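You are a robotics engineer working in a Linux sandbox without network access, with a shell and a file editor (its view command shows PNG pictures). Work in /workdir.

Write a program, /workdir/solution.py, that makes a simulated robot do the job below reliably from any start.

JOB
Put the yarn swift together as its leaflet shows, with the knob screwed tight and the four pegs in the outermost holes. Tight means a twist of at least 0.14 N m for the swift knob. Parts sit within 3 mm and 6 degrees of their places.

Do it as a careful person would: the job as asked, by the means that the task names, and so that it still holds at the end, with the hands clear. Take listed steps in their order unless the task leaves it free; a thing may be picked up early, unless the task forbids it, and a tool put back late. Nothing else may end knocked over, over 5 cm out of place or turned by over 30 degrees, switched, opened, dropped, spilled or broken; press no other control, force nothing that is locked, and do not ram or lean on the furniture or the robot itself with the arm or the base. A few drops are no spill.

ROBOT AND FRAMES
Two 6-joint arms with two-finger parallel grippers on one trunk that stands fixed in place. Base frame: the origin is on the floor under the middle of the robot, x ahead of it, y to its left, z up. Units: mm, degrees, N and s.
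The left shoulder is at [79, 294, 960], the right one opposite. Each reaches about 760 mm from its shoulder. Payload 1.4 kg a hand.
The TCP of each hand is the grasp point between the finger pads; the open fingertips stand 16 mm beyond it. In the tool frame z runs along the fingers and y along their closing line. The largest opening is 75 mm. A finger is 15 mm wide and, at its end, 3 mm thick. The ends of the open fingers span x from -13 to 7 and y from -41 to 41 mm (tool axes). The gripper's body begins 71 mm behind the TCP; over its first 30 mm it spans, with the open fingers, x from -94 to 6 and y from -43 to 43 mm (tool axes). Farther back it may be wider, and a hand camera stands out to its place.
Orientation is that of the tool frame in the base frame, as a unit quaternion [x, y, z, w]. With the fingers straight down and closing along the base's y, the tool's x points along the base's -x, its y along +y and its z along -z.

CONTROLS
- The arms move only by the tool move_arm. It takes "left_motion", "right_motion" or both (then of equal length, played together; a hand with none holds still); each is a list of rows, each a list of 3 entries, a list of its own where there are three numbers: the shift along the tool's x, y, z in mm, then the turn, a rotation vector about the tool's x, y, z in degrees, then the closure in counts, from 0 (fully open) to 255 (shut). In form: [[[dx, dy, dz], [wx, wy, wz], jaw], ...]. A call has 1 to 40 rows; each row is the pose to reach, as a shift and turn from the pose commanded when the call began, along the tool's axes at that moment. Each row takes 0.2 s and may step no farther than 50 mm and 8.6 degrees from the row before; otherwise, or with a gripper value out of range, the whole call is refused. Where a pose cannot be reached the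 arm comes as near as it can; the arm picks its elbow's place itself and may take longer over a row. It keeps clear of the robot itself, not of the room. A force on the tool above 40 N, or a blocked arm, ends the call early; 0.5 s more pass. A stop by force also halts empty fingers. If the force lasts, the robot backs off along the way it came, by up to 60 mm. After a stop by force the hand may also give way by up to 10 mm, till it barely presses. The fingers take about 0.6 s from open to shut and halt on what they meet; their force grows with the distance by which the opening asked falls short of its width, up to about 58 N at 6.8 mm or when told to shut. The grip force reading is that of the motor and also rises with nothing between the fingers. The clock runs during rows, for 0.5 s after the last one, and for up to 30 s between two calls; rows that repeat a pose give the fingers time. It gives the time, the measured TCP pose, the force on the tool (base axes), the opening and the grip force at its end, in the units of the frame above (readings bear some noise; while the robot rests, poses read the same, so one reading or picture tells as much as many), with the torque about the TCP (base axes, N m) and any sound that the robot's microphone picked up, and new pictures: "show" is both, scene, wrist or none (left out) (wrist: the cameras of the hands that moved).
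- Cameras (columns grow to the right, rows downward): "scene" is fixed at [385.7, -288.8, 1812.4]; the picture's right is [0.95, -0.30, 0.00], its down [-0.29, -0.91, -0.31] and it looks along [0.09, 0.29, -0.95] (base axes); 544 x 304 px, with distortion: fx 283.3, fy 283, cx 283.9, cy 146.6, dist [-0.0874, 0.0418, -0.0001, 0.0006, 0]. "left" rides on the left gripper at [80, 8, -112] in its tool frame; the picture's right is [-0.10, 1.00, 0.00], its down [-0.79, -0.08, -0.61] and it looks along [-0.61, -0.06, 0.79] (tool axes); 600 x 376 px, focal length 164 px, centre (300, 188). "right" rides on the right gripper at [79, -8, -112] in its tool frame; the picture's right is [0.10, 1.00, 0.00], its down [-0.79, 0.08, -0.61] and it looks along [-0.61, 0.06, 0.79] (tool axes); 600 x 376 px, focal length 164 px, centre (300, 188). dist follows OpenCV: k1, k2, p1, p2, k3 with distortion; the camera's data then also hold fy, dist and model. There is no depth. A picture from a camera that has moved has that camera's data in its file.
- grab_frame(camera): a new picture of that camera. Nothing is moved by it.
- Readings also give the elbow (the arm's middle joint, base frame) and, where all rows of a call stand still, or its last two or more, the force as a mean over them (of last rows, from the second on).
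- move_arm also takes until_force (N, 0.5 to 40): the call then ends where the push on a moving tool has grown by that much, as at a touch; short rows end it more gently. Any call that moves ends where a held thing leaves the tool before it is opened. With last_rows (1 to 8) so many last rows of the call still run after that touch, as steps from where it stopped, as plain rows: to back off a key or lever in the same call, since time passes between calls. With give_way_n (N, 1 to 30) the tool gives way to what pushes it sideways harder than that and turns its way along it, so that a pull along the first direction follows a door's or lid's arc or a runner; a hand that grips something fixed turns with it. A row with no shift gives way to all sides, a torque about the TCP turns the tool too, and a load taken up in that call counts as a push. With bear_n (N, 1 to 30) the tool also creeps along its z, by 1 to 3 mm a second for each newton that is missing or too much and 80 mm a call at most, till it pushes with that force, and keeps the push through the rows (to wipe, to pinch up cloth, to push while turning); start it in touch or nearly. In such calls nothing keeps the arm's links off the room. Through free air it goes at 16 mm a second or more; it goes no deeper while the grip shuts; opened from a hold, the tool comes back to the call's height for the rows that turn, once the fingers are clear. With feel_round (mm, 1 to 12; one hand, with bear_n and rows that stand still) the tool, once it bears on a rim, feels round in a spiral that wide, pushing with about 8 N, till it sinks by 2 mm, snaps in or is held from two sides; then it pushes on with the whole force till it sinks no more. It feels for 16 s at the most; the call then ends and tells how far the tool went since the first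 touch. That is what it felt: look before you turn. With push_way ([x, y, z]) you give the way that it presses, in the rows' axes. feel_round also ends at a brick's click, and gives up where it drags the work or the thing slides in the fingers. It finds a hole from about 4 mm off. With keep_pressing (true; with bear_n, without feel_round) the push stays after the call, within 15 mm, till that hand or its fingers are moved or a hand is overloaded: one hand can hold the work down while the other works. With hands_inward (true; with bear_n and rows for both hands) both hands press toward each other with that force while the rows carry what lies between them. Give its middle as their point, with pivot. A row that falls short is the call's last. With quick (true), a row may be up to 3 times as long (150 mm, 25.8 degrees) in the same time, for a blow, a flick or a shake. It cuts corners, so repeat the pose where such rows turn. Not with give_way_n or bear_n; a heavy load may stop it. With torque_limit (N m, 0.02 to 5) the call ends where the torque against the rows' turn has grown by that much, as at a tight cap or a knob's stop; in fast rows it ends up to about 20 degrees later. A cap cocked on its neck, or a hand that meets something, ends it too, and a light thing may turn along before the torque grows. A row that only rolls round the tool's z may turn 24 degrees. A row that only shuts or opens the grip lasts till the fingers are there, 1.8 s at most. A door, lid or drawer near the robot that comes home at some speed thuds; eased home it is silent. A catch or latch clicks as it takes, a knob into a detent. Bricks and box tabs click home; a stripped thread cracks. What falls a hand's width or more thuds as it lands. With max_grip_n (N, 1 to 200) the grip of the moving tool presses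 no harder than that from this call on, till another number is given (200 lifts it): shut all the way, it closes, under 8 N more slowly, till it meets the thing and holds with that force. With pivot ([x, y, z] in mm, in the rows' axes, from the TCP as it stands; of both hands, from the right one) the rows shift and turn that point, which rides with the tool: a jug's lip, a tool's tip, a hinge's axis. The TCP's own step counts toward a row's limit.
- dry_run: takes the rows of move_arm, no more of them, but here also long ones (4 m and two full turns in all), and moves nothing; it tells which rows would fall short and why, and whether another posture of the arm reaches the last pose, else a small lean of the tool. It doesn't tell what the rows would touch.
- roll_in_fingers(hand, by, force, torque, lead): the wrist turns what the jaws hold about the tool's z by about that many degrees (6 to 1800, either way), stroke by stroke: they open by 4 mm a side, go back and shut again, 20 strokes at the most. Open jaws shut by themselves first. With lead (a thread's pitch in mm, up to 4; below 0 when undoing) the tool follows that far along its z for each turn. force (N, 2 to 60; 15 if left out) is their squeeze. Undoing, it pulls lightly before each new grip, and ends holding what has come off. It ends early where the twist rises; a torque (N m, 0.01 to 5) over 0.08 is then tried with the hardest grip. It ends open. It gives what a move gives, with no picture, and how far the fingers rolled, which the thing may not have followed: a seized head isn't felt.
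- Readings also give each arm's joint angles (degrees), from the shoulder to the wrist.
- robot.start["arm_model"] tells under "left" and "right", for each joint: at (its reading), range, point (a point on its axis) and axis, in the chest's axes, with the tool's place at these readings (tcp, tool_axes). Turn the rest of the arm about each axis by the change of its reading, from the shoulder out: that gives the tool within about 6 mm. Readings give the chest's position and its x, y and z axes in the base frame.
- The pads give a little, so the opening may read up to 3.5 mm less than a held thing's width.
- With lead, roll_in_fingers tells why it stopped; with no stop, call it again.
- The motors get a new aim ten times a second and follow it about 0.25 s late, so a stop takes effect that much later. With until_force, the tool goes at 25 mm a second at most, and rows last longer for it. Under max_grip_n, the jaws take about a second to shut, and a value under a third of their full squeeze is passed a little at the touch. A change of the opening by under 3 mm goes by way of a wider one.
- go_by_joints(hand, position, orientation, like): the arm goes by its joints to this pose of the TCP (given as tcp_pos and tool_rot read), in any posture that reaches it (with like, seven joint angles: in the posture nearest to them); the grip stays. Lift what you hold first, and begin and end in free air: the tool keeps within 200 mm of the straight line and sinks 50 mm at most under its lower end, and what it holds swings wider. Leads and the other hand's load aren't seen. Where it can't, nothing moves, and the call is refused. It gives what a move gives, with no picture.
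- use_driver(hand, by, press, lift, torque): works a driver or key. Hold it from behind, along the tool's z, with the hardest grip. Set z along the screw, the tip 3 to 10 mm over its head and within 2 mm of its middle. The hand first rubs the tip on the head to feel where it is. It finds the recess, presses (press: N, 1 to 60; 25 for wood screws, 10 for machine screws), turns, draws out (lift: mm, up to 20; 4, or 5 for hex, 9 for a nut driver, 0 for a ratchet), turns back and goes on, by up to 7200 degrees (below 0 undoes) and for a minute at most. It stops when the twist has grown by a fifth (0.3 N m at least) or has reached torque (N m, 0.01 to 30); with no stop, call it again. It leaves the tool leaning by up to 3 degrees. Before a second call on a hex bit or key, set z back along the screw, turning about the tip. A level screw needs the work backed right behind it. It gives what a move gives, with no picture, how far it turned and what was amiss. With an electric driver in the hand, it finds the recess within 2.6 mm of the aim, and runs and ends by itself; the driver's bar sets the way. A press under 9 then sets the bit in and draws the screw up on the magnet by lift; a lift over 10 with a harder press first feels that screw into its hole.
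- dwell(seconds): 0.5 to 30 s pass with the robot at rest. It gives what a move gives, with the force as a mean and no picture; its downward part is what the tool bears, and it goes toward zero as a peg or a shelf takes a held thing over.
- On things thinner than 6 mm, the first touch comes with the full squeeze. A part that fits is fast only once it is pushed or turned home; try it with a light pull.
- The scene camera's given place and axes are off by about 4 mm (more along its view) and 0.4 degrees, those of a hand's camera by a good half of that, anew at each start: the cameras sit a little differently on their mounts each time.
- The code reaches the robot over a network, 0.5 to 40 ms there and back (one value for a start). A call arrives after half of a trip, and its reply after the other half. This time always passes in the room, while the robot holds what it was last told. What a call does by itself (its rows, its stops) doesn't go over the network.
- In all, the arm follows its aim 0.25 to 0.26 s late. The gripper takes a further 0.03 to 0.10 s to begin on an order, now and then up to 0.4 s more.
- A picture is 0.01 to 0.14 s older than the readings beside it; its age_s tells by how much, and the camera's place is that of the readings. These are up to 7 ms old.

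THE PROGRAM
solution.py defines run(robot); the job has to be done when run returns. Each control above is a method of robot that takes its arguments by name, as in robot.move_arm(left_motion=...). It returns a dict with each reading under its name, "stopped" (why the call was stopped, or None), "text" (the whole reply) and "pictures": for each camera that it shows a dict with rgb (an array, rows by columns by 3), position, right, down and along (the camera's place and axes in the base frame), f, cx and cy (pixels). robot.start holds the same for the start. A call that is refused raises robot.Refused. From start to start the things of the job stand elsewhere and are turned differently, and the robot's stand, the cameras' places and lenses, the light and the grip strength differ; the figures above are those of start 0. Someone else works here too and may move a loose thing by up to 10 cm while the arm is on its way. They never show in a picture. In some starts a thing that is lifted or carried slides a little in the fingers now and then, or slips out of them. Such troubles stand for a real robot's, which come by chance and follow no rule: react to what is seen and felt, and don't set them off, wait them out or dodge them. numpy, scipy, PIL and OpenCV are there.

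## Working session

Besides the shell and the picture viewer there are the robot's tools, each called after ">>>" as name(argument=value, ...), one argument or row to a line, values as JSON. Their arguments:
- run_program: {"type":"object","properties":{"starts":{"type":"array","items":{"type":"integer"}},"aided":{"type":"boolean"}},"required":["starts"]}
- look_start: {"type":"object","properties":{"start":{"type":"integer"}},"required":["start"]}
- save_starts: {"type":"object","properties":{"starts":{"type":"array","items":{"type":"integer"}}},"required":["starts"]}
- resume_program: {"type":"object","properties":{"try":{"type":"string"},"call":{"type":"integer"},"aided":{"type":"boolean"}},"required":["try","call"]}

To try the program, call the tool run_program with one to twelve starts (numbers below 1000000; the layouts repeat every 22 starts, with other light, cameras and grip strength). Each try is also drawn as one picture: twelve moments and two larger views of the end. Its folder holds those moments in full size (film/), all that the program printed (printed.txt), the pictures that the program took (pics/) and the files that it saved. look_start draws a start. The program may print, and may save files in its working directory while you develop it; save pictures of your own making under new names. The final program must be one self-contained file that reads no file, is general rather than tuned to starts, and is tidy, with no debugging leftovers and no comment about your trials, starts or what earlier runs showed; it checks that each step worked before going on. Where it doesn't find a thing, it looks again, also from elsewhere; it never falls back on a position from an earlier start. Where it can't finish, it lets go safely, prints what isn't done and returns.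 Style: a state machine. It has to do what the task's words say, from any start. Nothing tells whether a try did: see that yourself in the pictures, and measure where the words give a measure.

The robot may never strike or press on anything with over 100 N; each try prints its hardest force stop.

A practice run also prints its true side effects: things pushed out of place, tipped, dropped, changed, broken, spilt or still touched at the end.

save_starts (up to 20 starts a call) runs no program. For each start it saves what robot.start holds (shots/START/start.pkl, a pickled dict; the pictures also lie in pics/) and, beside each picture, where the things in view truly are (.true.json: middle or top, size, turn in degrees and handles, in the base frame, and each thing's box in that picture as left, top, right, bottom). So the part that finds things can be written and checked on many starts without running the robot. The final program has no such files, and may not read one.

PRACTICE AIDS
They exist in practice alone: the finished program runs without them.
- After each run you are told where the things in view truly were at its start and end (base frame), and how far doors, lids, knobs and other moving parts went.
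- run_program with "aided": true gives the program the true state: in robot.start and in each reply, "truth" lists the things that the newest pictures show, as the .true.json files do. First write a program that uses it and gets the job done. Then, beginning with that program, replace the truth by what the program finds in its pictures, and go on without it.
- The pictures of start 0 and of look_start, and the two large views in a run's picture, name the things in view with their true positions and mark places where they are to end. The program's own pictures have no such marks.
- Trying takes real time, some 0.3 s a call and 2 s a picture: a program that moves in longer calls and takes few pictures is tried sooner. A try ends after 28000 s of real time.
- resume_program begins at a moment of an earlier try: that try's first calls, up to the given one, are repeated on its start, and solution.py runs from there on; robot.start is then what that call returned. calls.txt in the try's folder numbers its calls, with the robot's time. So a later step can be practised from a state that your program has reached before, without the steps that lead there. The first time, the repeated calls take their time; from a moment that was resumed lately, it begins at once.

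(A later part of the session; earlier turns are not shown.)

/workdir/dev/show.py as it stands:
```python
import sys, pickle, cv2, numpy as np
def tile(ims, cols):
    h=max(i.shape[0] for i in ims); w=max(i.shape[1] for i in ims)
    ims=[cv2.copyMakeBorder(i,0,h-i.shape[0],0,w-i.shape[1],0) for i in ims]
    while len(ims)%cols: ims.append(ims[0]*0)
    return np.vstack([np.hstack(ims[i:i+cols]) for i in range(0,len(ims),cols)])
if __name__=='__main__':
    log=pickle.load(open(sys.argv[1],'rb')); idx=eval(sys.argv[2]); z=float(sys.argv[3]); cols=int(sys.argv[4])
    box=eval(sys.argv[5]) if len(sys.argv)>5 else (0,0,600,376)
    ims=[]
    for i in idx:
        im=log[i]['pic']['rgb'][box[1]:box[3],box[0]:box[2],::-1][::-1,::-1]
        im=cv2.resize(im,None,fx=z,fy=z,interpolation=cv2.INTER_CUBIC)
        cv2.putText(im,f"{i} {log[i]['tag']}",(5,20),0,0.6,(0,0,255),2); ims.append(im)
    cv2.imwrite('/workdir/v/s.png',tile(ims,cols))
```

```bash
cd /workdir; dev/lg 044_start5 | cut -c1-220; sed -n '/^== 16[0-9] .*fetch knob/,+32p' runs/044_start5/log.txt | cut -c1-200; cat dev/ov.py dev/rp.py
```

```text
044_start5
0 t0 begin survey: 
board [-6.  5.] -0.0 (foot 3) 
12 t24.9 fetch foot: (rc0.9off-37z19pitch20roll0se) pick5 >22 hover4 sink hover2 sink wiggle sink
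45 t90.2 fetch spacer: (rc0.4off-3z19pitch24roll0sea) pick5 >55 hover3 sink2
69 t125.6 fetch lower: (rc4.9off39z23pitch39roll-9se) pick5 >80 hover4 sink2
96 t163.7 fetch upper: (rc13.0off85z25pitch38roll-15)
96 t163.7 bring_in_reach upper: NONE (rc20.5off62z26pitch-0roll21s) NONE pull pullFAIL2
!! 102 upper/bring_in_reach: the upper is not where it was ['m', 'pull', 'sight'] 
102 t178.3 recover upper: 
112 t197.7 fetch upper: (rc13.3off51z26pitch38roll-18) pick5 >122 hover2 sink hover sink wiggle sink
140 t245.6 fetch washer: (rc0.4off-3z19pitch24roll0sea) pick5 >150 hover3 sink2
164 t277.9 fetch knob: (rc0.4off-3z19pitch24roll0sea) pick4
!! 171 knob/fetch: the knob is not where it was ['pick', 'sight'] 
171 t287.2 recover knob: 
182 t303.1 fetch knob: (rc0.4off-3z19pitch24roll0sea) pick4
!! 189 knob/fetch: the knob is not where it was ['pick', 'sight'] 
189 t311.8 recover knob: 
200 t328.1 fetch knob: (rc0.4off-3z19pitch24roll0sea) pick4
!! 207 knob/fetch: the knob is not where it was ['pick', 'sight'] 
207 t336.7 recover knob: 
218 t353.3 fetch knob: (rc0.4off-3z19pitch24roll0sea) pick4
!! 225 knob/fetch: the knob is not where it was ['pick', 'sight'] 
225 t362.3 recover knob: 
236 t379.1 fetch knob: (rc0.4off-3z19pitch24roll0sea) pick4
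!! 243 knob/fetch: the knob is not where it was ['pick', 'sight'] 
243 t388.0 recover knob: 
254 t404.5 fetch knob: (rc0.4off-3z19pitch24roll0sea) pick4
!! 261 knob/fetch: the knob is not where it was ['pick', 'sight'] 
261 t413.5 recover knob: 
272 t430.0 fetch knob: (rc0.4off-3z19pitch24roll0sea) pick4
!! 279 knob/fetch: the knob is not where it was ['pick', 'sight'] 
279 t439.0 give_up knob: 
281 t443.5 withdraw knob: 
END ['knob', 'tightening', 'peg1', 'peg2', 'peg3', 'peg4', 'inspection'] {'upper': 1, 'knob': 7} real 738 cpu 69 
== 164 t277.9 fetch knob
 164   planned knob r c 0.4 off  -3 z19 pitch 24 roll  0 seat 6
 166 r pick      0.84 [488. -98. 816.] F[-1. -1. -0.] w45.6 knob 0.95/13 [490.7 -97.5 759. ] y-0.0 t0.0
 168 r pick      0.81 [488. -98. 795.] F[ 0. -0.  2.] w45.6 knob 0.94/6 [490.8 -97.5 759. ] y-0.0 t0.0
 170 r pick      0.72 [488. -98. 770.] F[ 0. -0.  2.] w45.6 knob 0.00/0 [490.8 -97.5 759. ] y-0.0 t0.0
 171 r pick      0.72 [488. -98. 770.] F[ 0. -0.  2.] w45.6 knob 0.00/0 [490.8 -97.5 759. ] y-0.0 t0.0
!! 171 knob/fetch: the knob is not where it was ['pick', 'sight']
== 171 t287.2 recover knob
 175 r overlook  0.90 [ 405. -270.  969.] F[ 0.  0. -2.] w74.6
 177 r overlook  0.92 [ 426. -171.  946.] F[4. 2. 1.] w74.6
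 179 r overlook  0.91 [ 406. -271.  968.] F[-2.  0. -2.] w74.6
 181 r overlook  0.94 [ 426. -170.  947.] F[4. 2. 0.] w74.6
 182   find knob True [491. -97. 749.] y0 t0
== 182 t303.1 fetch knob
 182   planned knob r c 0.4 off  -3 z19 pitch 24 roll  0 seat 6
 184 r pick      0.85 [488. -96. 816.] F[-3. -2.  1.] w45.6 knob 0.84/13 [491.1 -97.2 759. ] y-0.0 t0.0
 186 r pick      0.80 [488. -96. 794.] F[0. 0. 1.] w45.6 knob 0.76/5 [491.2 -97.2 759. ] y0.0 t0.0
 188 r pick      0.72 [488. -97. 770.] F[-1. -0.  2.] w45.6 knob 0.00/0 [491.2 -97.2 759. ] y0.0 t0.0
 189 r pick      0.72 [488. -97. 770.] F[-1. -0.  2.] w45.6 knob 0.00/0 [491.2 -97.2 759. ] y0.0 t0.0
!! 189 knob/fetch: the knob is not where it was ['pick', 'sight']
== 189 t311.8 recover knob
 193 r overlook  0.90 [ 405. -271.  970.] F[ 1.  1. -2.] w74.6
 195 r overlook  0.93 [ 426. -170.  947.] F[2. 1. 0.] w74.6
 197 r overlook  0.91 [ 406. -271.  969.] F[-4. -0. -2.] w74.6
 199 r overlook  0.94 [ 426. -171.  946.] F[4. 1. 1.] w74.6
 200   find knob True [492. -97. 749.] y0 t0
== 200 t328.1 fetch knob
 200   planned knob r c 0.4 off  -3 z19 pitch 24 roll  0 seat 6
 202 r pick      0.85 [488. -97. 816.] F[-2. -2.  0.] w45.6 knob 1.00/13 [491.2 -97.4 759. ] y-0.0 t0.0
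 204 r pick      0.81 [488. -96. 794.] F[0. 0. 1.] w45.6 knob 0.93/5 [491.3 -97.4 759. ] y-0.0 t0.0
 206 r pick      0.72 [488. -97. 770.] F[-0. -0.  2.] w45.6 knob 0.00/0 [491.3 -97.4 759. ] y-0.0 t0.0
 207 r pick      0.72 [488. -97. 770.] F[-0. -0.  2.] w45.6 knob 0.00/0 [491.3 -97.4 759. ] y-0.0 t0.0
!! 207 knob/fetch: the knob is not where it was ['pick', 'sight']
import sys,cv2,glob
sys.path.insert(0,'/workdir/dev')
from show import tile
d=sys.argv[1]; ns=eval(sys.argv[2]); cols=int(sys.argv[3]) if len(sys.argv)>3 else 2
box=eval(sys.argv[4]) if len(sys.argv)>4 else (200,180,1000,752); z=float(sys.argv[5]) if len(sys.argv)>5 else 1
d=sorted(glob.glob(f'/workdir/runs/{d}*/ov'))[0] if not d.startswith('/') else d
ims=[]
for n in ns:
    im=cv2.imread(f'{d}/{n:04d}.jpg')
    if im is None: print('no',n); continue
    im=cv2.resize(im[box[1]:box[3],box[0]:box[2]],None,fx=z,fy=z,interpolation=cv2.INTER_AREA if z<1 else cv2.INTER_CUBIC); cv2.putText(im,str(n),(5,22),0,.7,(0,0,255),2); ims.append(im)
cv2.imwrite('/workdir/v/s.png',tile(ims,cols))
"usage: rp.py RUN [extra.py]  : replays solution.py on the recorded replies"
import sys, glob, os
d=sorted(glob.glob(f'/workdir/runs/{sys.argv[1]}*'))[0]
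os.makedirs('/tmp/rp/x_start'+d.split('start')[-1],exist_ok=True); os.chdir('/tmp/rp/x_start'+d.split('start')[-1])
_src=d+'/solution.py' if os.environ.get('OLD') else '/workdir/solution.py'
exec(compile(open(_src).read(),_src,'exec'))
_R=Replay(d+'/replies.pkl'); _R.spent={}
def _init(self,robot,n=0): pass
Rec.__new__=lambda cls,*a: _R if cls is Rec else object.__new__(cls)
Replay.__init__=_init
for f in sys.argv[2:]: exec(open('/workdir/'+f).read())
run(_R)
```

```bash
cd /workdir; python dev/ov.py 044_start5 "[166,168,170,100]" 2 "(200,100,1000,752)" 0.9; sed -n '/^== 96 .*bring/,+12p' runs/044_start5/log.txt | cut -c1-200
```

```text
no 100
== 96 t163.7 bring_in_reach upper
  96   planned NONE
  96   planned upper r c20.5 off  62 z26 pitch -0 roll 21 seat 0
  96   planned NONE
  99 r pull      0.71 [667. -86. 814.] F[1. 1. 2.] w0.0 upper 0.86/95 [642.3  -2.9 758. ] y-90.1 t0.0
 101 r pull      FAIL [670. -84. 795.] F[ 0. -1.  2.] w0.0
 102 r pull      FAIL [670. -84. 795.] F[ 0. -1.  2.] w0.0
!! 102 upper/bring_in_reach: the upper is not where it was ['m', 'pull', 'sight']
== 102 t178.3 recover upper
 105 r overlook  0.89 [ 404. -271.  968.] F[3. 1. 1.] w74.7
 107 r overlook  0.88 [ 427. -171.  947.] F[3. 1. 0.] w74.7
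 109 r overlook  0.88 [ 407. -270.  968.] F[-3.  0. -1.] w74.7
 111 r overlook  0.89 [ 427. -171.  947.] F[3. 0. 0.] w74.7[ WARN:0@0.042] global loadsave.cpp:275 findDecoder imread_('/workdir/runs/044_start5/ov/0100.jpg'): can't open/read file: check file path/integrity
```

View /workdir/v/s.png

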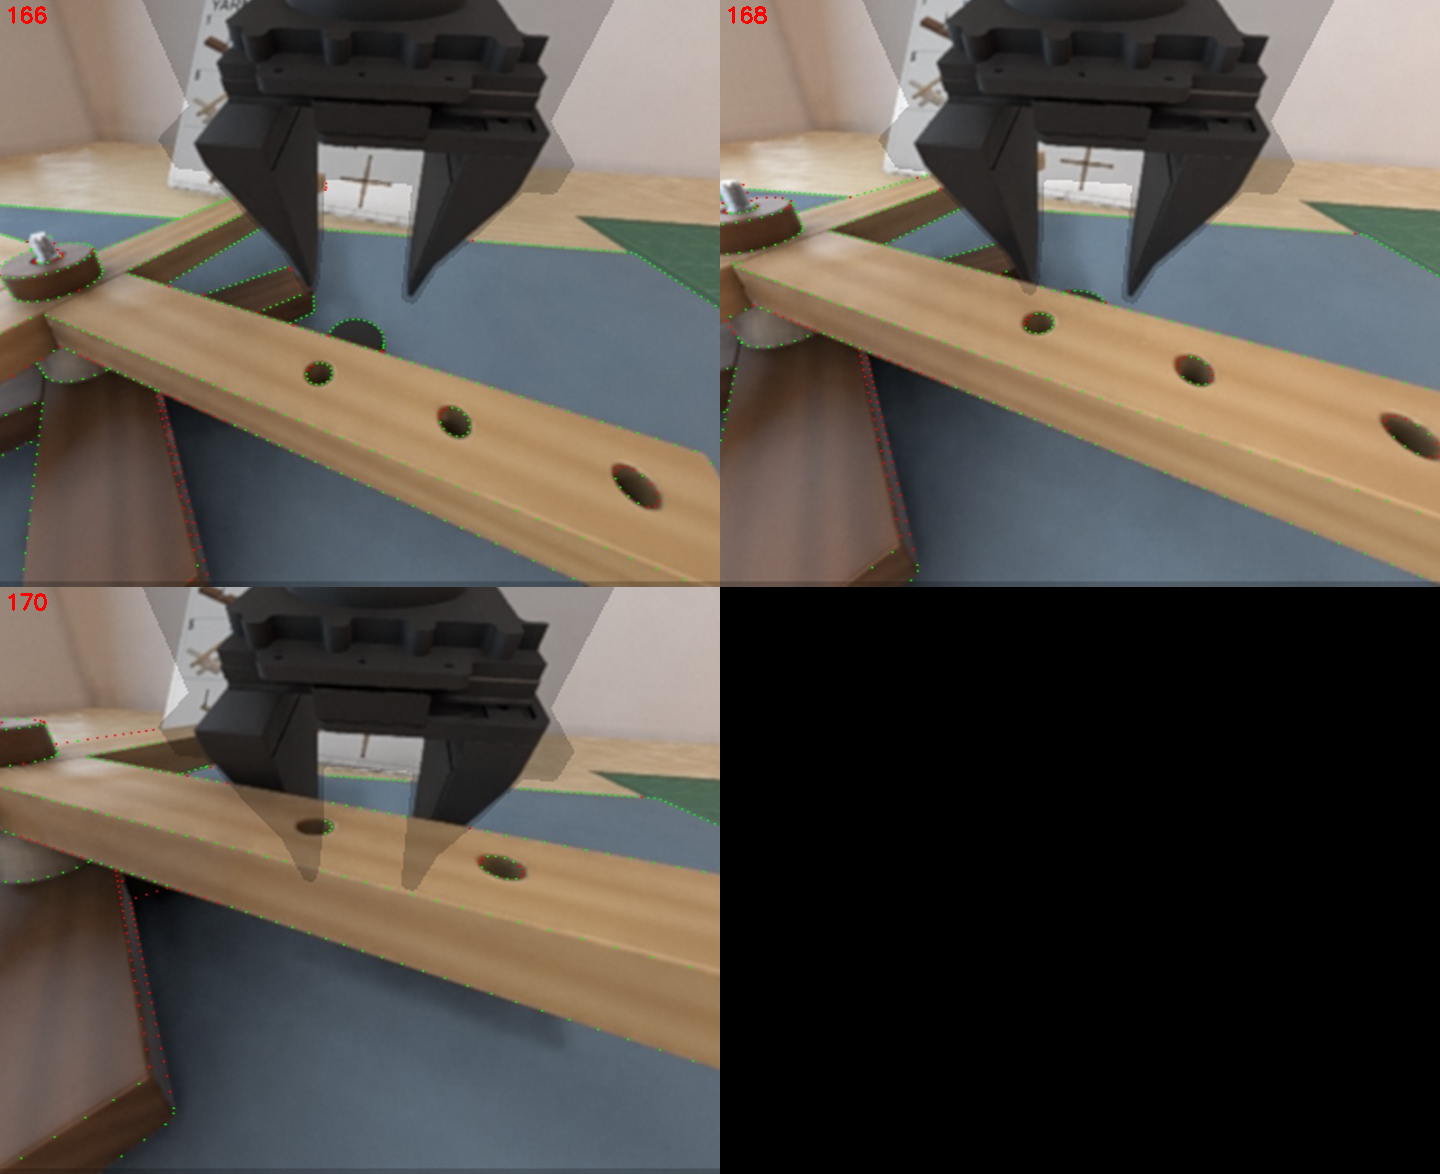

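```bash
cd /workdir; dev/lg 044_start15 | cut -c1-220 | tail -22;  awk '$1>=478 && $1<=548 || /^(==|!!) (4[789]|5[0-4])[0-9] /' runs/044_start15/log.txt | cut -c1-210
```

```text
447 t774.6 bring_in_reach peg4: NONE2 (lc2.8off-1z89pitch60roll0sea) turn_arms12
478 t829.8 fetch peg4: (lc3.0off-1z89pitch60roll0sea) pick5 >490 hover3 depth2
!! 505 peg4/verify: the peg4 does not sit right [] 
505 t876.5 recover peg4: 
505 t876.5 fetch peg4: (lc3.4off-1z89pitch60roll0sea) pick5 >515 hover2
!! 519 peg4/insert: the left arm cannot reach that far ['plug', 'approach', 'hover'] 
519 t893.1 recover peg4: 
522 t900.2 fetch peg4: (lc4.1off-1z89pitch65roll0sea) pick5 >533 hover4
!! 541 peg4/insert: the left arm cannot reach that far ['plug', 'approach', 'hover'] 
541 t928.2 recover peg4:  >541 hoverFAIL2
!! 545 peg4/insert: the peg is not where it was ['plug', 'approach', 'hover'] 
545 t932.5 recover peg4: 
!! 578 peg4/recover: the peg4 is not to be found ['regain', 'search'] 
578 t989.5 recover peg4: 
578 t989.5 fetch peg4: 
!! 603 peg4/fetch: the peg4 is not to be found ['search'] 
603 t1031.7 recover peg4: 
603 t1031.7 fetch peg4: 
!! 628 peg4/fetch: the peg4 is not to be found ['search'] 
628 t1074.0 give_up peg4: 
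628 t1074.0 withdraw peg4: 
END ['peg4', 'inspection'] {'peg4': 7} real 1878 cpu 125 
 478 r turn_arms 0.77 [577.  -3. 841.] F[-0.  0. -0.] w41.4 lower 0.83/149 [513.2 -24.9 800.4] y-72.3 t0.1
 478   turn_arms 17 skew 25.2
== 478 t829.8 fetch peg4
 478   planned peg l c 3.0 off  -1 z89 pitch 60 roll  0 seat17
 481 l pick      0.82 [521. 308. 923.] F[0. 0. 1.] w29.9 peg 0.79/53 [523.3 305.9 816. ] y-90.0 t1.1
 483 l pick      0.81 [522. 308. 903.] F[-0.  1.  0.] w29.9 peg 0.83/68 [523.2 305.7 816. ] y-90.0 t1.1
 485 l pick      0.89 [523. 304. 843.] F[0. 1. 2.] w29.9 peg 0.80/66 [523.2 305.7 816. ] y-90.0 t1.1
 487 l pick      0.89 [521. 305. 840.] F[-1. -0.  2.] w29.9 peg 0.78/65 [523.1 305.7 816. ] y-89.9 t1.1
 490 l pick      0.90 [521. 307. 839.] F[-0. -1. -0.] w14.5 peg 0.98/38 [523.5 305.7 816. ] y-89.9 t1.1
== 490 t854.2 insert peg4
 493 l hover     0.90 [700.  40. 920.] F[-8.  2. -0.] w14.5 peg 0.99/45 [703.8  38.6 897.4] y-87.1 t0.2 miss[ 0.3  0.  -0.8][ 0.8 -1.6 40.5]
 495 l hover     0.87 [697.  41. 903.] F[ 6. -2. -0.] w14.5 peg 0.98/45 [700.4  39.9 880.5] y-86.7 t0.2 miss[ 0.3  0.2 -0.5][-2.   0.8 23.6]
 497 l hover     0.89 [698.  42. 901.] F[ 0. -0.  1.] w14.5 peg 1.00/45 [701.1  40.6 878. ] y-86.4 t0.1 miss[ 0.   0.  -0.3][-1.   0.3 21. ]
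 500 l depth     0.87 [698.  44. 886.] F[-5.  2. -0.] w14.5 upper 0.77/93 [513.3 -24.2 800.5] y19.7 t0.1 miss[ 0.4  0.2 -0.8][-0.5 -0.1  6.3]
 502 l depth     0.86 [697.  45. 877.] F[ 4. -2.  0.] w14.5 upper 0.74/92 [513.2 -24.7 800.5] y20.0 t0.6 miss[ 0.1 -0.8 -0.3][-0.1 -0.2 -0.1]
== 504 t876.5 verify peg4
 505 l verify    0.90 [697.  45. 948.] F[-9.  4. -2.] w25.5 peg 0.89/62 [701.6  41.5 853.1] y-85.8 t0.2
!! 505 peg4/verify: the peg4 does not sit right []
== 505 t876.5 recover peg4
== 505 t876.5 fetch peg4
 505   planned peg l c 3.4 off  -1 z89 pitch 60 roll  0 seat17
 507 l pick      0.93 [698.  44. 964.] F[-6.  3. -2.] w29.7 peg 0.89/49 [701.6  41.6 853.1] y-85.7 t0.4
 509 l pick      0.89 [699.  43. 935.] F[-7.  3. -1.] w29.7 peg 0.88/63 [700.9  43.2 853.2] y-85.3 t0.4
 511 l pick      0.86 [699.  44. 884.] F[-1.  0.  1.] w29.7 peg 0.90/58 [701.1  43.1 853.1] y-85.3 t0.5
 513 l pick      0.86 [699.  45. 878.] F[-6.  2.  0.] w29.7 peg 0.86/56 [701.1  43.1 853.1] y-85.3 t0.5
 515 l pick      0.89 [700.  43. 879.] F[-2.  1.  1.] w14.5 peg 1.00/35 [700.8  43.1 853.2] y-85.4 t0.4
== 515 t887.3 insert peg4
 517 l hover     0.60 [699.  47. 894.] F[-1.  1. -3.] w14.5 peg 0.72/48 [698.2  47.1 866.9] y-84.7 t2.7 miss[2.3 1.7 5.9][-4.6 27.  10. ]
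 519 l hover     0.61 [703.  32. 895.] F[-6.  3. -2.] w14.5 peg 0.74/48 [703.2  32.3 869.4] y-89.5 t1.5 miss[1.4 0.7 5.7][-3.8 26.4 12.3]
!! 519 peg4/insert: the left arm cannot reach that far ['plug', 'approach', 'hover']
== 519 t893.1 recover peg4
== 522 t900.2 fetch peg4
 522   planned peg l c 4.1 off  -1 z89 pitch 65 roll  0 seat18
 524 l pick      0.72 [698.  43. 956.] F[ 5. -2.  0.] w29.4 peg 0.77/48 [699.4  41.7 849.4] y-85.5 t1.2
 526 l pick      0.83 [699.  44. 941.] F[ 4. -1.  1.] w29.4 peg 0.78/56 [699.3  41.8 849.4] y-85.5 t1.1
 528 l pick      0.78 [697.  43. 878.] F[0. 0. 1.] w29.4 peg 0.78/57 [699.2  41.8 849.4] y-85.5 t1.1
 530 l pick      0.77 [696.  42. 875.] F[-5.  2. -0.] w29.4 peg 0.78/56 [699.1  41.5 849.4] y-85.5 t1.2
 533 l pick      0.82 [696.  41. 875.] F[-4.  2.  1.] w12.2 peg 1.00/33 [698.3  40.7 849.4] y-85.5 t1.2
== 533 t913.6 insert peg4
 535 l hover     0.57 [695.  45. 890.] F[ 1. -0. -3.] w12.2 peg 0.71/48 [696.9  44.8 864.8] y-85.1 t2.3 miss[ 2.1  1.2 -5.4][-7.7 37.1  8.4]
 537 l hover     0.61 [702.  22. 891.] F[-0.  1. -1.] w12.2 peg 0.71/47 [703.9  22.5 865.7] y-79.1 t2.9 miss[2.5 1.7 4.5][-6.6 27.4  9.2]
 539 l hover     0.58 [705.   6. 891.] F[-3.  2. -2.] w12.2 peg 0.71/48 [706.9   5.6 865.7] y-82.8 t2.3 miss[1.8 1.5 5.5][-6.4 26.   9.3]
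 541 l hover     0.57 [707. -10. 892.] F[-1.  2. -1.] w12.2 peg 0.71/47 [708.7 -10.8 866. ] y-87.4 t1.9 miss[1.6 1.3 5.5][-6.1 25.   9.5]
!! 541 peg4/insert: the left arm cannot reach that far ['plug', 'approach', 'hover']
== 541 t928.2 recover peg4
== 541 t928.2 insert peg4
 544 l hover     FAIL [700. -20. 911.] F[ 1. -0. -1.] w12.2 miss[1.9 0.5 0.8][-11.1  15.7  29.1]
 545 l hover     FAIL [700. -20. 911.] F[ 1. -0. -1.] w12.2 miss[1.9 0.5 0.8][-11.1  15.7  29.1]
!! 545 peg4/insert: the peg is not where it was ['plug', 'approach', 'hover']
== 545 t932.5 recover peg4
```

```bash
cd /workdir; python dev/ov.py 044_start15 "[502,505,513,517]" 2 "(150,100,1050,752)" 0.8; dev/lg 044_start18 | cut -c1-200 | tail -32
```

```text
!! 184 washer/fetch: the washer is not where it was ['pick', 'sight'] 
184 t301.4 recover washer: 
195 t318.8 fetch washer: (rc0.6off-3z19pitch30roll0sea) pick5 >206 hover2 sink2
218 t352.4 fetch knob: (rc0.7off-4z19pitch30roll0sea) pick5 >229 hover2 height3
244 t388.4 screw_down tightening: 13 strokes
347 t629.6 fetch peg1: (lc0.2off0z90pitch35roll0seat) pick2
!! 351 peg1/fetch: the peg lies elsewhere ['pick'] 
351 t636.0 recover peg1: 
353 t639.7 fetch peg1: (lc0.2off0z90pitch35roll0seat) pick4 >361 hover5 depth2
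380 t679.5 fetch peg2: (lc0.6off-1z90pitch35roll0sea) pick5 >391 hover5 depth3 hover5 depth3 hover5 depth3
!! 451 peg2/insert: the peg does not go into its hole ['plug'] 
451 t885.6 recover peg2:  >451 hover5 depth3 hover5 depth3 hover5 depth3
!! 508 peg2/insert: the peg does not go into its hole ['plug'] 
508 t1056.7 recover peg2: 
514 t1071.9 fetch peg2: NONE
514 t1071.9 bring_in_reach peg2: (lc0.2off-0z90pitch35roll0sea) turn_arms4
525 t1095.5 fetch peg2: (lc0.2off-0z90pitch35roll0sea) pick2
!! 529 peg2/fetch: the peg is not where it was ['pick', 'sight'] 
529 t1104.6 recover peg2: 
538 t1112.7 fetch peg2: (lc0.2off-1z90pitch35roll0sea) pick2
!! 541 peg2/fetch: the peg is not where it was ['pick', 'sight'] 
541 t1115.7 recover peg2: 
!! 569 peg2/recover: the peg2 is not to be found ['regain', 'search'] 
569 t1150.2 recover peg2: 
569 t1150.2 fetch peg2: 
!! 594 peg2/fetch: the peg2 is not to be found ['search'] 
594 t1184.6 recover peg2: 
594 t1184.6 fetch peg2: 
!! 619 peg2/fetch: the peg2 is not to be found ['search'] 
619 t1219.0 give_up peg2: 
619 t1219.0 withdraw peg2: 
END ['peg2', 'peg3', 'peg4', 'inspection'] {'foot': 1, 'washer': 1, 'peg1': 1, 'peg2': 7} real 2036 cpu 159 
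```

View /workdir/v/s.png

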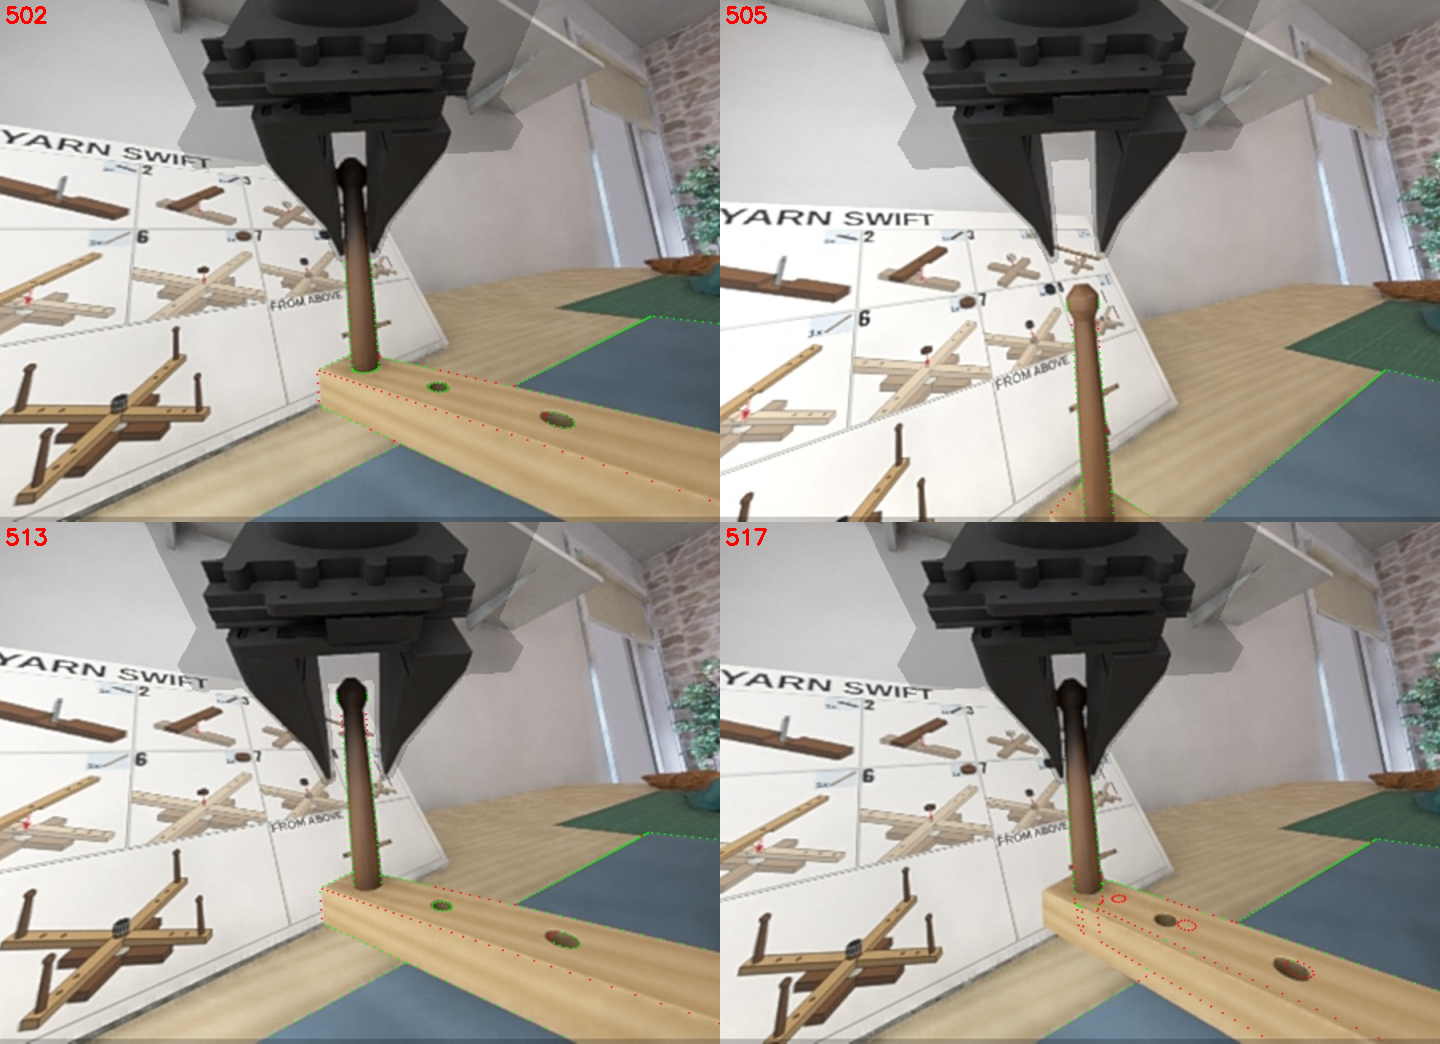

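```bash
cd /workdir; awk '$1>=344 && $1<=424 || /^(==|!!) (3[4-9]|4[0-1])[0-9] /' runs/044_start18/log.txt | cut -c1-210; python dev/ov.py 044_start18 "[351,378,402,405,407,409]" 2 "(150,100,1050,752)" 0.8
```

```text
 344   twist -0.01 F[ 2.7 -2.  -0.9]
 345   twist 0.29 F[ 2.2 -1.9  2.6]
== 347 t629.6 fetch peg1
 347   planned peg l c 0.2 off   0 z90 pitch 35 roll  0 seat19
 349 l pick      0.78 [473. 256. 927.] F[ 3. -1.  1.] w29.4 peg 0.58/27 [472.1 257.8 816. ] y-89.7 t0.7
 351 l pick      0.80 [474. 259. 903.] F[ 0. -1.  1.] w29.4 peg 0.84/32 [479.  260.7 816.1] y-89.6 t0.7
!! 351 peg1/fetch: the peg lies elsewhere ['pick']
== 351 t636.0 recover peg1
== 353 t639.7 fetch peg1
 353   planned peg l c 0.2 off   0 z90 pitch 35 roll  0 seat19
 355 l pick      0.77 [480. 260. 925.] F[-0.  0.  2.] w29.4 peg 0.69/32 [481.2 261.8 816.1] y-89.6 t0.7
 357 l pick      0.79 [483. 262. 903.] F[ 0. -1.  2.] w29.4 peg 0.74/36 [482.4 262.5 816.1] y-89.6 t0.7
 359 l pick      0.80 [484. 263. 843.] F[ 0. -0.  1.] w29.4 peg 0.84/40 [483.3 263.  816.1] y-89.6 t0.7
 361 l pick      0.79 [484. 263. 843.] F[ 0. -1.  2.] w12.7 peg 0.81/15 [483.4 262.4 816.1] y-89.6 t0.7
== 361 t650.0 insert peg1
 364 l hover     0.78 [448. 277. 920.] F[0. 0. 0.] w12.7 peg 0.98/39 [442.8 283.1 892.1] y-156.9 t6.9 miss[-3.7  5.8  0.1][-12.   -6.   35.6]
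 366 l hover     0.75 [451. 276. 911.] F[3. 0. 0.] w12.7 peg 0.96/38 [447.4 278.8 882.8] y-157.1 t0.6 miss[-0.2  0.4 -0.1][-1.   1.9 25.8]
 368 l hover     0.75 [451. 275. 910.] F[ 2.  0. -0.] w12.7 peg 0.98/39 [448.2 278.4 881.3] y-157.0 t0.6 miss[0.4 0.1 0. ][-0.2  3.4 24.2]
 370 l hover     0.75 [450. 275. 908.] F[1. 0. 1.] w12.7 peg 0.96/39 [447.1 277.8 879.3] y-157.1 t0.6 miss[ 0.5 -0.3 -0.1][ 0.7  2.4 22.2]
 372 l hover     0.74 [448. 276. 905.] F[-1. -1. -0.] w12.7 peg 0.96/39 [444.3 278.5 876.9] y-156.7 t0.1 miss[-0.  -0.1  0.3][-0.6 -0.9 19.9]
 375 l depth     0.74 [451. 276. 895.] F[ 2.  1. -1.] w12.7 lower 0.77/90 [472.9  79.8 800.4] y-82.7 t0.2 miss[ 0.1 -0.1  0.4][-1.  -0.3  9.7]
 377 l depth     0.73 [453. 275. 884.] F[-0.  1.  1.] w12.7 lower 0.76/89 [473.   79.9 800.4] y-83.1 t0.8 miss[-0.1  1.2  0.7][-0.6 -0.2  2.2]
== 379 t679.5 verify peg1
 380 l verify    0.74 [453. 275. 951.] F[ 0. -0. -2.] w25.7 peg 0.94/49 [448.6 277.2 856.1] y-157.5 t1.0
== 380 t679.5 fetch peg2
 380   planned peg l c 0.6 off  -1 z90 pitch 35 roll  0 seat41
 382 l pick      0.78 [474. 308. 926.] F[0. 0. 1.] w29.6 peg 0.76/26 [471.3 307.4 816. ] y-89.7 t0.6
 384 l pick      0.78 [473. 308. 903.] F[1. 0. 1.] w29.6 peg 0.79/26 [471.3 307.3 816. ] y-89.7 t0.6
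 386 l pick      0.70 [474. 308. 844.] F[-0.  0.  2.] w29.6 peg 0.88/24 [471.3 307.3 816. ] y-89.7 t0.6
 388 l pick      0.71 [474. 309. 843.] F[ 6.  2. -0.] w29.6 peg 0.91/21 [471.3 307.2 816. ] y-89.7 t0.6
 391 l pick      0.70 [473. 309. 844.] F[ 2.  1. -0.] w13.8 peg 1.00/15 [472.2 307.  816. ] y-89.7 t0.6
== 391 t698.6 insert peg2
 394 l hover     0.74 [431. 308. 991.] F[3. 1. 1.] w13.8 peg 0.67/19 [430.2 306.4 962.3] y-89.8 t1.2 miss[-0.1 -1.2  7.5][188.9 229.7 106.5]
 399 l hover     0.78 [317. 107. 917.] F[ 0. -0.  1.] w13.8 peg 1.00/33 [316.4 106.4 888.7] y-95.0 t1.4 miss[ 1.5 -0.5  2.6][48.6 48.7 32.6]
 401 l hover     0.79 [318. 107. 917.] F[2. 1. 0.] w13.8 peg 1.00/33 [317.6 105.7 889.1] y-95.4 t1.2 miss[ 0.8 -1.   2.2][50.1 47.1 33. ]
 403 l hover     0.78 [318. 106. 918.] F[ 3. -1. -0.] w13.8 peg 1.00/33 [317.  104.4 889.7] y-95.7 t1.1 miss[ 0.8 -0.8  1.9][49.2 46.1 33.7]
 405 l hover     0.79 [317. 106. 916.] F[ 2. -1. -0.] w13.8 peg 1.00/33 [316.7 104.5 887.8] y-95.4 t0.9 miss[ 0.6 -0.7  2.1][49.  46.1 32. ]
 409 l depth     0.77 [316. 106. 902.] F[-5.  0. -2.] w13.8 upper 0.73/141 [473.5  80.3 800.5] y8.0 t0.4 miss[1.2 0.  1.5][47.2 46.9 18.1]
 411 l depth     0.77 [317. 108. 901.] F[-2.  1. -1.] w13.8 upper 0.73/142 [473.4  79.9 800.5] y7.9 t0.5 miss[ 1.2 -0.1  2. ][48.5 49.1 17.9]
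 413 l depth     0.78 [317. 105. 901.] F[-2. -1. -0.] w13.8 upper 0.76/141 [473.3  80.  800.5] y7.9 t0.6 miss[1.2 0.2 2.2][47.7 46.  17.9]
 416 l hover     0.80 [317. 107. 933.] F[ 2.  0. -0.] w13.8 peg 1.00/33 [316.9 105.4 905.2] y-95.0 t1.4 miss[ 1.  -1.   2.4][49.8 47.5 49.6]
 418 l hover     0.79 [318. 106. 920.] F[1. 1. 0.] w13.8 peg 1.00/33 [317.2 104.8 891.5] y-95.4 t1.2 miss[ 1.  -0.7  2. ][49.9 47.  36. ]
 420 l hover     0.79 [318. 105. 917.] F[ 2.  0. -1.] w13.8 peg 1.00/33 [317.4 103.9 888.7] y-95.4 t1.3 miss[ 0.6 -0.9  2. ][50.2 45.6 33.3]
 422 l hover     0.79 [318. 106. 917.] F[2. 1. 0.] w13.8 peg 0.99/33 [317.3 104.2 888.6] y-95.3 t1.3 miss[ 0.6 -0.9  2.1][50.2 45.7 33.3]
 424 l hover     0.79 [318. 106. 915.] F[ 3. -0.  0.] w13.8 peg 1.00/33 [317.6 104.9 886.8] y-95.0 t1.3 miss[ 0.7 -0.8  2.3][50.6 46.7 31.5]
no 378
no 402
no 407[ WARN:0@0.025] global loadsave.cpp:275 findDecoder imread_('/workdir/runs/044_start18/ov/0378.jpg'): can't open/read file: check file path/integrity
[ WARN:0@0.025] global loadsave.cpp:275 findDecoder imread_('/workdir/runs/044_start18/ov/0402.jpg'): can't open/read file: check file path/integrity
[ WARN:0@0.034] global loadsave.cpp:275 findDecoder imread_('/workdir/runs/044_start18/ov/0407.jpg'): can't open/read file: check file path/integrity
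```

View /workdir/v/s.png

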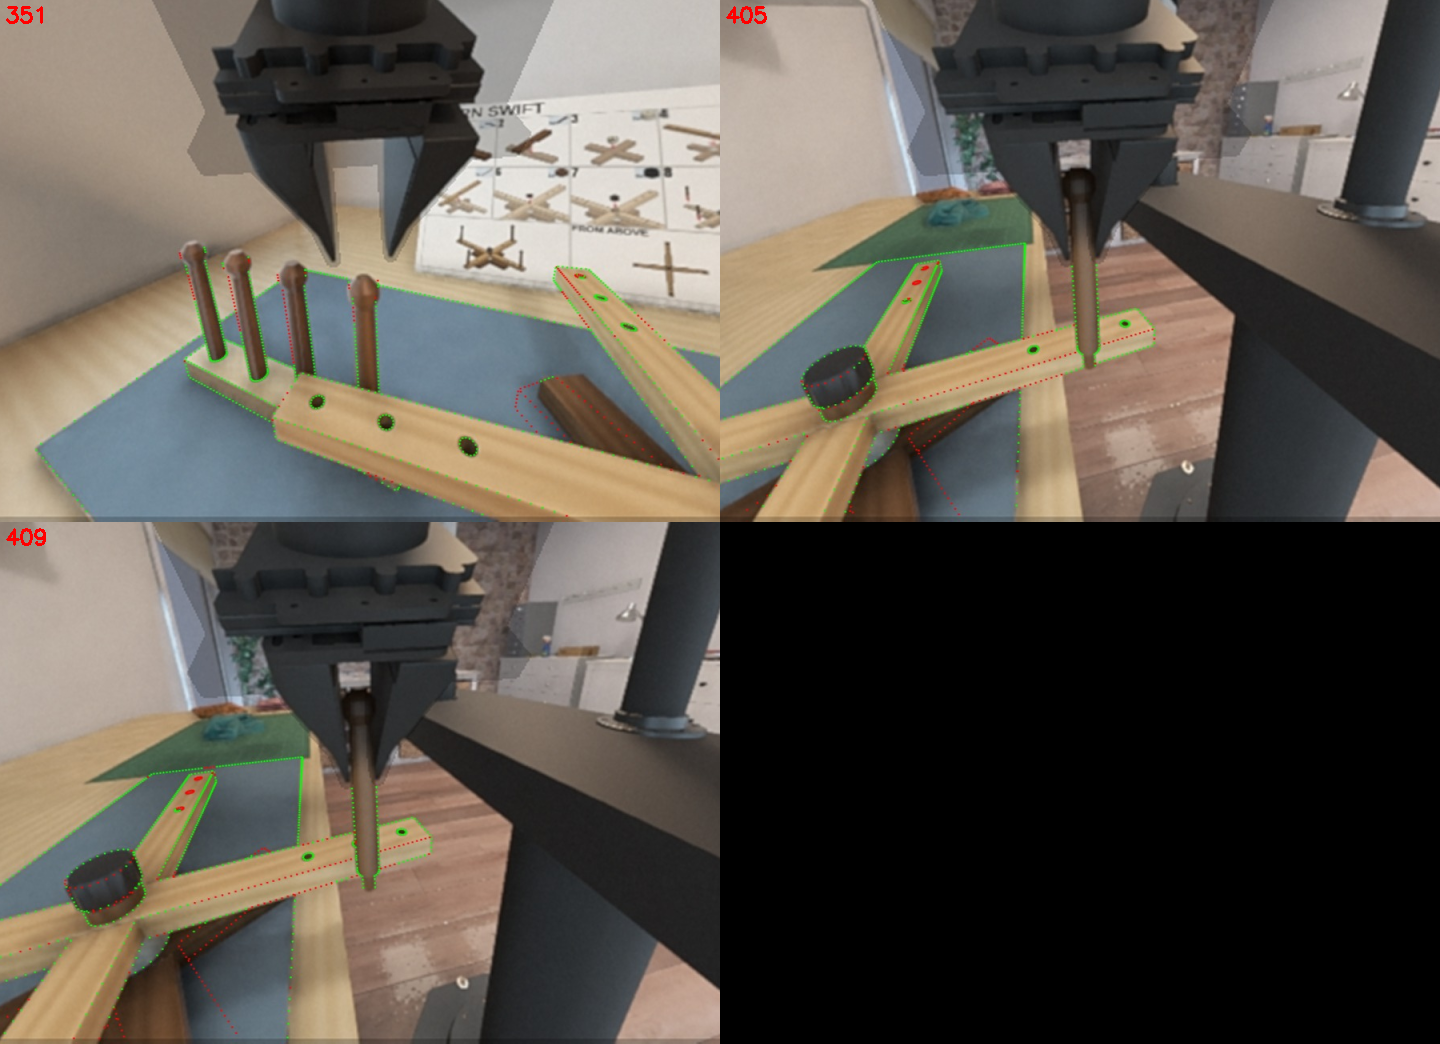

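```bash
cd /workdir; cat > /tmp/q.py <<'E'
import pickle,sys
import numpy as np
np.set_printoptions(suppress=True,precision=1,linewidth=200)
def rr(path):
    with open(path,'rb') as f:
        try:
            while True: yield pickle.load(f)
        except EOFError: return
run,a,b=sys.argv[1],int(sys.argv[2]),int(sys.argv[3])
for n,name,kw,r in rr(f'runs/{run}/replies.pkl'):
    if a<=n<=b and name!='grab_frame':
        side='left' if 'left_motion' in kw else 'right'
        m=kw.get(side+'_motion')
        print(n,name,side,len(m) if m else kw, np.array(m[-1][0]) if m else '', r['t'], r[side+'_tcp_pos'], r[side+'_joint angles'], [l for l in r['text'].split('\n') if not l.startswith(('left','right','chest','t:')) and l.strip()], {k:v for k,v in r.items() if not k.startswith(('left','right','chest')) and k not in('t','text','pictures')})
E
python /tmp/q.py 044_start18 392 402; grep -h "tighten " runs/044_start{6,7,8,10,18}/log.txt | awk '{printf "%s ", $(NF-2)} /t[0-9]/{}' | fold -w 200
```

```text
392 move_arm left 4 [-17.2   3.4 -22.5] 700.6 [477.8, 304.7, 871.2] [-9.8, 38.1, 0.0, 80.5, 67.2, 52.6, -101.5] [] {'stopped': None}
393 move_arm left 30 [-228.1 -207.5  114.4] 703.0 [433.4, 303.8, 992.7] [-10.8, 24.8, 0.0, 73.3, 87.8, 52.7, -102.6] [] {'stopped': None}
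395 move_arm left 40 [ 136.5   99.4 -184.7] 704.7 [434.1, 306.6, 992.8] [-11.3, 24.8, 0.0, 73.1, 87.7, 52.7, -102.6] [] {'stopped': None}
396 move_arm left 40 [-76.2 -81.  108.4] 713.2 [362.8, 180.9, 950.0] [9.7, 7.1, 0.0, 105.7, 61.5, 52.7, -81.8] [] {'stopped': None}
397 move_arm left 40 [-43.9 -43.4  74.5] 721.7 [315.4, 102.6, 920.1] [26.7, 3.5, 0.0, 116.9, 45.3, 55.4, -64.2] [] {'stopped': None}
398 move_arm left 5 [-0.4 -0.4  0.7] 723.2 [314.8, 101.8, 920.1] [26.9, 3.5, 0.0, 117.0, 45.2, 55.4, -64.0] [] {'stopped': None}
400 move_arm left 29 [-5.1  0.7 -3.1] 730.1 [315.7, 101.4, 920.9] [26.6, 3.2, 0.0, 117.3, 44.7, 54.9, -64.6] [] {'stopped': None}
402 move_arm left 29 [ 0.7 -0.   0.7] 737.2 [315.1, 100.2, 921.7] [26.8, 3.4, 0.0, 117.0, 45.0, 54.8, -64.8] [] {'stopped': None}
] 837.6] 837.1] 836.8] 836.4] 835.9] 835.5] ] 834.6] 834.1] 833.7] 833.3] 832.8] 832.5] 837.6] 837.2] 836.8] 836.5] 836.1] 835.6] 835.2] 834.7] 834.3] 833.9] 833.5] ] 832.5] 837.5] 837.1] 836.6] 836.1
] 835.6] 835.2] 834.8] 834.3] 833.8] 833.3] 832.9] 832.4] 832.2] 837.4] ] 836.6] 836.2] 835.8] 835.4] 834.9] 834.4] 833.9] 833.4] 832.9] 832.4] 832.1] 838.3] 837.7] 837.1] 836.6] ] 835.4] 834.9] 834.5
] 833.9] 833.4] 832.9] 832.4] 832.3] 
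```

```bash
cd /workdir; cat > /tmp/q2.py <<'E'
import pickle,sys
import numpy as np
np.set_printoptions(suppress=True,precision=1,linewidth=200)
def rr(path):
    with open(path,'rb') as f:
        try:
            while True: yield pickle.load(f)
        except EOFError: return
for n,name,kw,r in rr(f'runs/044_start18/replies.pkl'):
    if n in (393,395):
        print(r['text']); print(list(r)); 
        if n==393:
            for m in kw['left_motion']: print(np.array(m[0]),np.array(m[1]),m[2])
E
python /tmp/q2.py; sed -n 388,398p runs/044_start18/calls.txt | cut -c1-200
```

```text
t: 703.0
left_tcp_pos: [433.4, 303.8, 992.7]
left_tool_rot: [0.668, 0.67, -0.216, 0.241]
left_wrist_force: [3.0, 1.0, 1.3]
left_torque: [0.0, 0.01, 0.02]
left_width: 13.8
left_grip_force: 59.8
left_joint angles: [-10.8, 24.8, 0.0, 73.3, 87.8, 52.7, -102.6]
left_elbow: [187.9, 325.0, 1200.1]
left hand out of reach, approached as far as the arm can: row 9 (row 9: joint 4 at its end (1 is at the shoulder); short by 19.0 mm and 0.0 degrees)
right_tcp_pos: [239.5, -498.4, 976.3]
right_tool_rot: [0.149, 0.985, -0.041, 0.076]
right_wrist_force: [0.1, -0.5, -0.2]
right_torque: [0.03, -0.02, 0.02]
right_width: 42.4
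right_grip_force: 0.1
right_joint angles: [-44.3, -1.6, 0.0, 106.2, 65.6, 88.7, -27.0]
right_elbow: [68.9, -309.1, 1224.0]
left joints allow a turn about the tool's z of: [10.0, -10.0]
chest position: [0.1, -0.1, 960.1]
chest axes: [[1.0, 0.0, 0.0], [0.0, 1.0, 0.0], [0.0, 0.0, 1.0]]
['stopped', 'text', 't', 'left_tcp_pos', 'left_tool_rot', 'left_wrist_force', 'left_torque', 'left_width', 'left_grip_force', 'left_joint angles', 'left_elbow', 'left hand out of reach, approached as far as the arm can', 'right_tcp_pos', 'right_tool_rot', 'right_wrist_force', 'right_torque', 'right_width', 'right_grip_force', 'right_joint angles', 'right_elbow', "left joints allow a turn about the tool's z of", 'chest position', 'chest axes', 'pictures']
[-2.7  3.1 -4.2] [-0.4  0.1  0.3] 255
[ -7.9   3.1 -10.8] [-0.3  0.1  0.2] 255
[-16.8   3.2 -21.8] [-0.2  0.   0.2] 255
[-28.3   3.5 -36.3] [-0.2  0.   0.1] 255
[-41.1   3.8 -52.5] [-0.1  0.   0.1] 255
[-50.    4.  -63.4] [ 0.6 -0.1 -0.5] 255
[-61.9 -22.9 -82.1] [ 0.3  0.  -0.4] 255
[-71.4 -45.5 -93.9] [ 0.4  0.1 -0.4] 255
[ -77.6  -61.3 -101.4] [ 0.4  0.2 -0.4] 255
[ -79.8  -67.  -104. ] [ 0.4  0.2 -0.5] 255
[-85.6 -65.2 -99.1] [ 0.4  0.5 -0.1] 255
[-94.9 -66.7 -91.8] [0.8 0.9 0.2] 255
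[-110.1  -69.9  -80. ] [1.4 1.4 0.6] 255
[-130.4  -75.8  -64.8] [2.1 1.8 1.2] 255
[-153.9  -85.3  -47.2] [2.9 2.2 1.8] 255
[-179.1  -98.7  -28.6] [3.6 2.3 2.6] 255
[-204.  -115.7  -10.5] [4.3 2.2 3.3] 255
[-226.9 -135.2    5.9] [5.1 1.8 3.9] 255
[-246.6 -155.5   19.7] [5.8 1.2 4.4] 255
[-262.1 -174.4   30.4] [6.5 0.6 4.8] 255
[-273.1 -189.6   37.9] [7.1 0.  5.1] 255
[-279.7 -199.6   42.3] [ 7.5 -0.4  5.2] 255
[-281.9 -203.    43.7] [ 7.7 -0.5  5.3] 255
[-278.7 -203.3   48. ] [ 7.7 -0.5  5.3] 255
[-269.8 -203.9   59.9] [ 7.7 -0.5  5.2] 255
[-252.6 -204.9   82.9] [8.8 0.5 4.4] 255
[-240.3 -206.2   98.7] [8.8 0.5 4.4] 255
[-231.4 -207.2  110.2] [8.8 0.4 4.4] 255
[-228.1 -207.5  114.4] [8.8 0.4 4.4] 255
[-228.1 -207.5  114.4] [8.8 0.4 4.4] 255
t: 704.7
left_tcp_pos: [434.1, 306.6, 992.8]
left_tool_rot: [0.665, 0.673, -0.213, 0.242]
left_wrist_force: [-2.2, -1.4, -2.2]
left_torque: [0.0, 0.01, 0.02]
left_width: 13.8
left_grip_force: 59.3
left_joint angles: [-11.3, 24.8, 0.0, 73.1, 87.7, 52.7, -102.6]
left_elbow: [188.1, 326.1, 1200.0]
left hand out of reach, approached as far as the arm can: row 1 (row 1: joint 4 at its end (1 is at the shoulder); short by 31.0 mm and 1.0 degrees)
right_tcp_pos: [239.5, -498.4, 976.4]
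right_tool_rot: [0.149, 0.985, -0.041, 0.076]
right_wrist_force: [0.5, 0.3, 0.1]
right_torque: [0.01, -0.01, 0.01]
right_width: 42.4
right_grip_force: 0.1
right_joint angles: [-44.3, -1.6, 0.0, 106.2, 65.6, 88.7, -27.0]
right_elbow: [68.9, -309.1, 1224.0]
left joints allow a turn about the tool's z of: [10.0, -10.0]
chest position: [0.1, -0.1, 960.1]
chest axes: [[1.0, 0.0, 0.0], [0.0, 1.0, 0.0], [0.0, 0.0, 1.0]]
['stopped', 'text', 't', 'left_tcp_pos', 'left_tool_rot', 'left_wrist_force', 'left_torque', 'left_width', 'left_grip_force', 'left_joint angles', 'left_elbow', 'left hand out of reach, approached as far as the arm can', 'right_tcp_pos', 'right_tool_rot', 'right_wrist_force', 'right_torque', 'right_width', 'right_grip_force', 'right_joint angles', 'right_elbow', "left joints allow a turn about the tool's z of", 'chest position', 'chest axes', 'pictures']
388 694.7 s grab_frame
389 696.7 s move_arm
390 698.6 s move_arm
391 698.6 s grab_frame
392 700.6 s move_arm
393 703.0 s move_arm
394 703.1 s grab_frame
395 704.7 s move_arm
396 713.2 s move_arm
397 721.7 s move_arm
398 723.2 s move_arm
```

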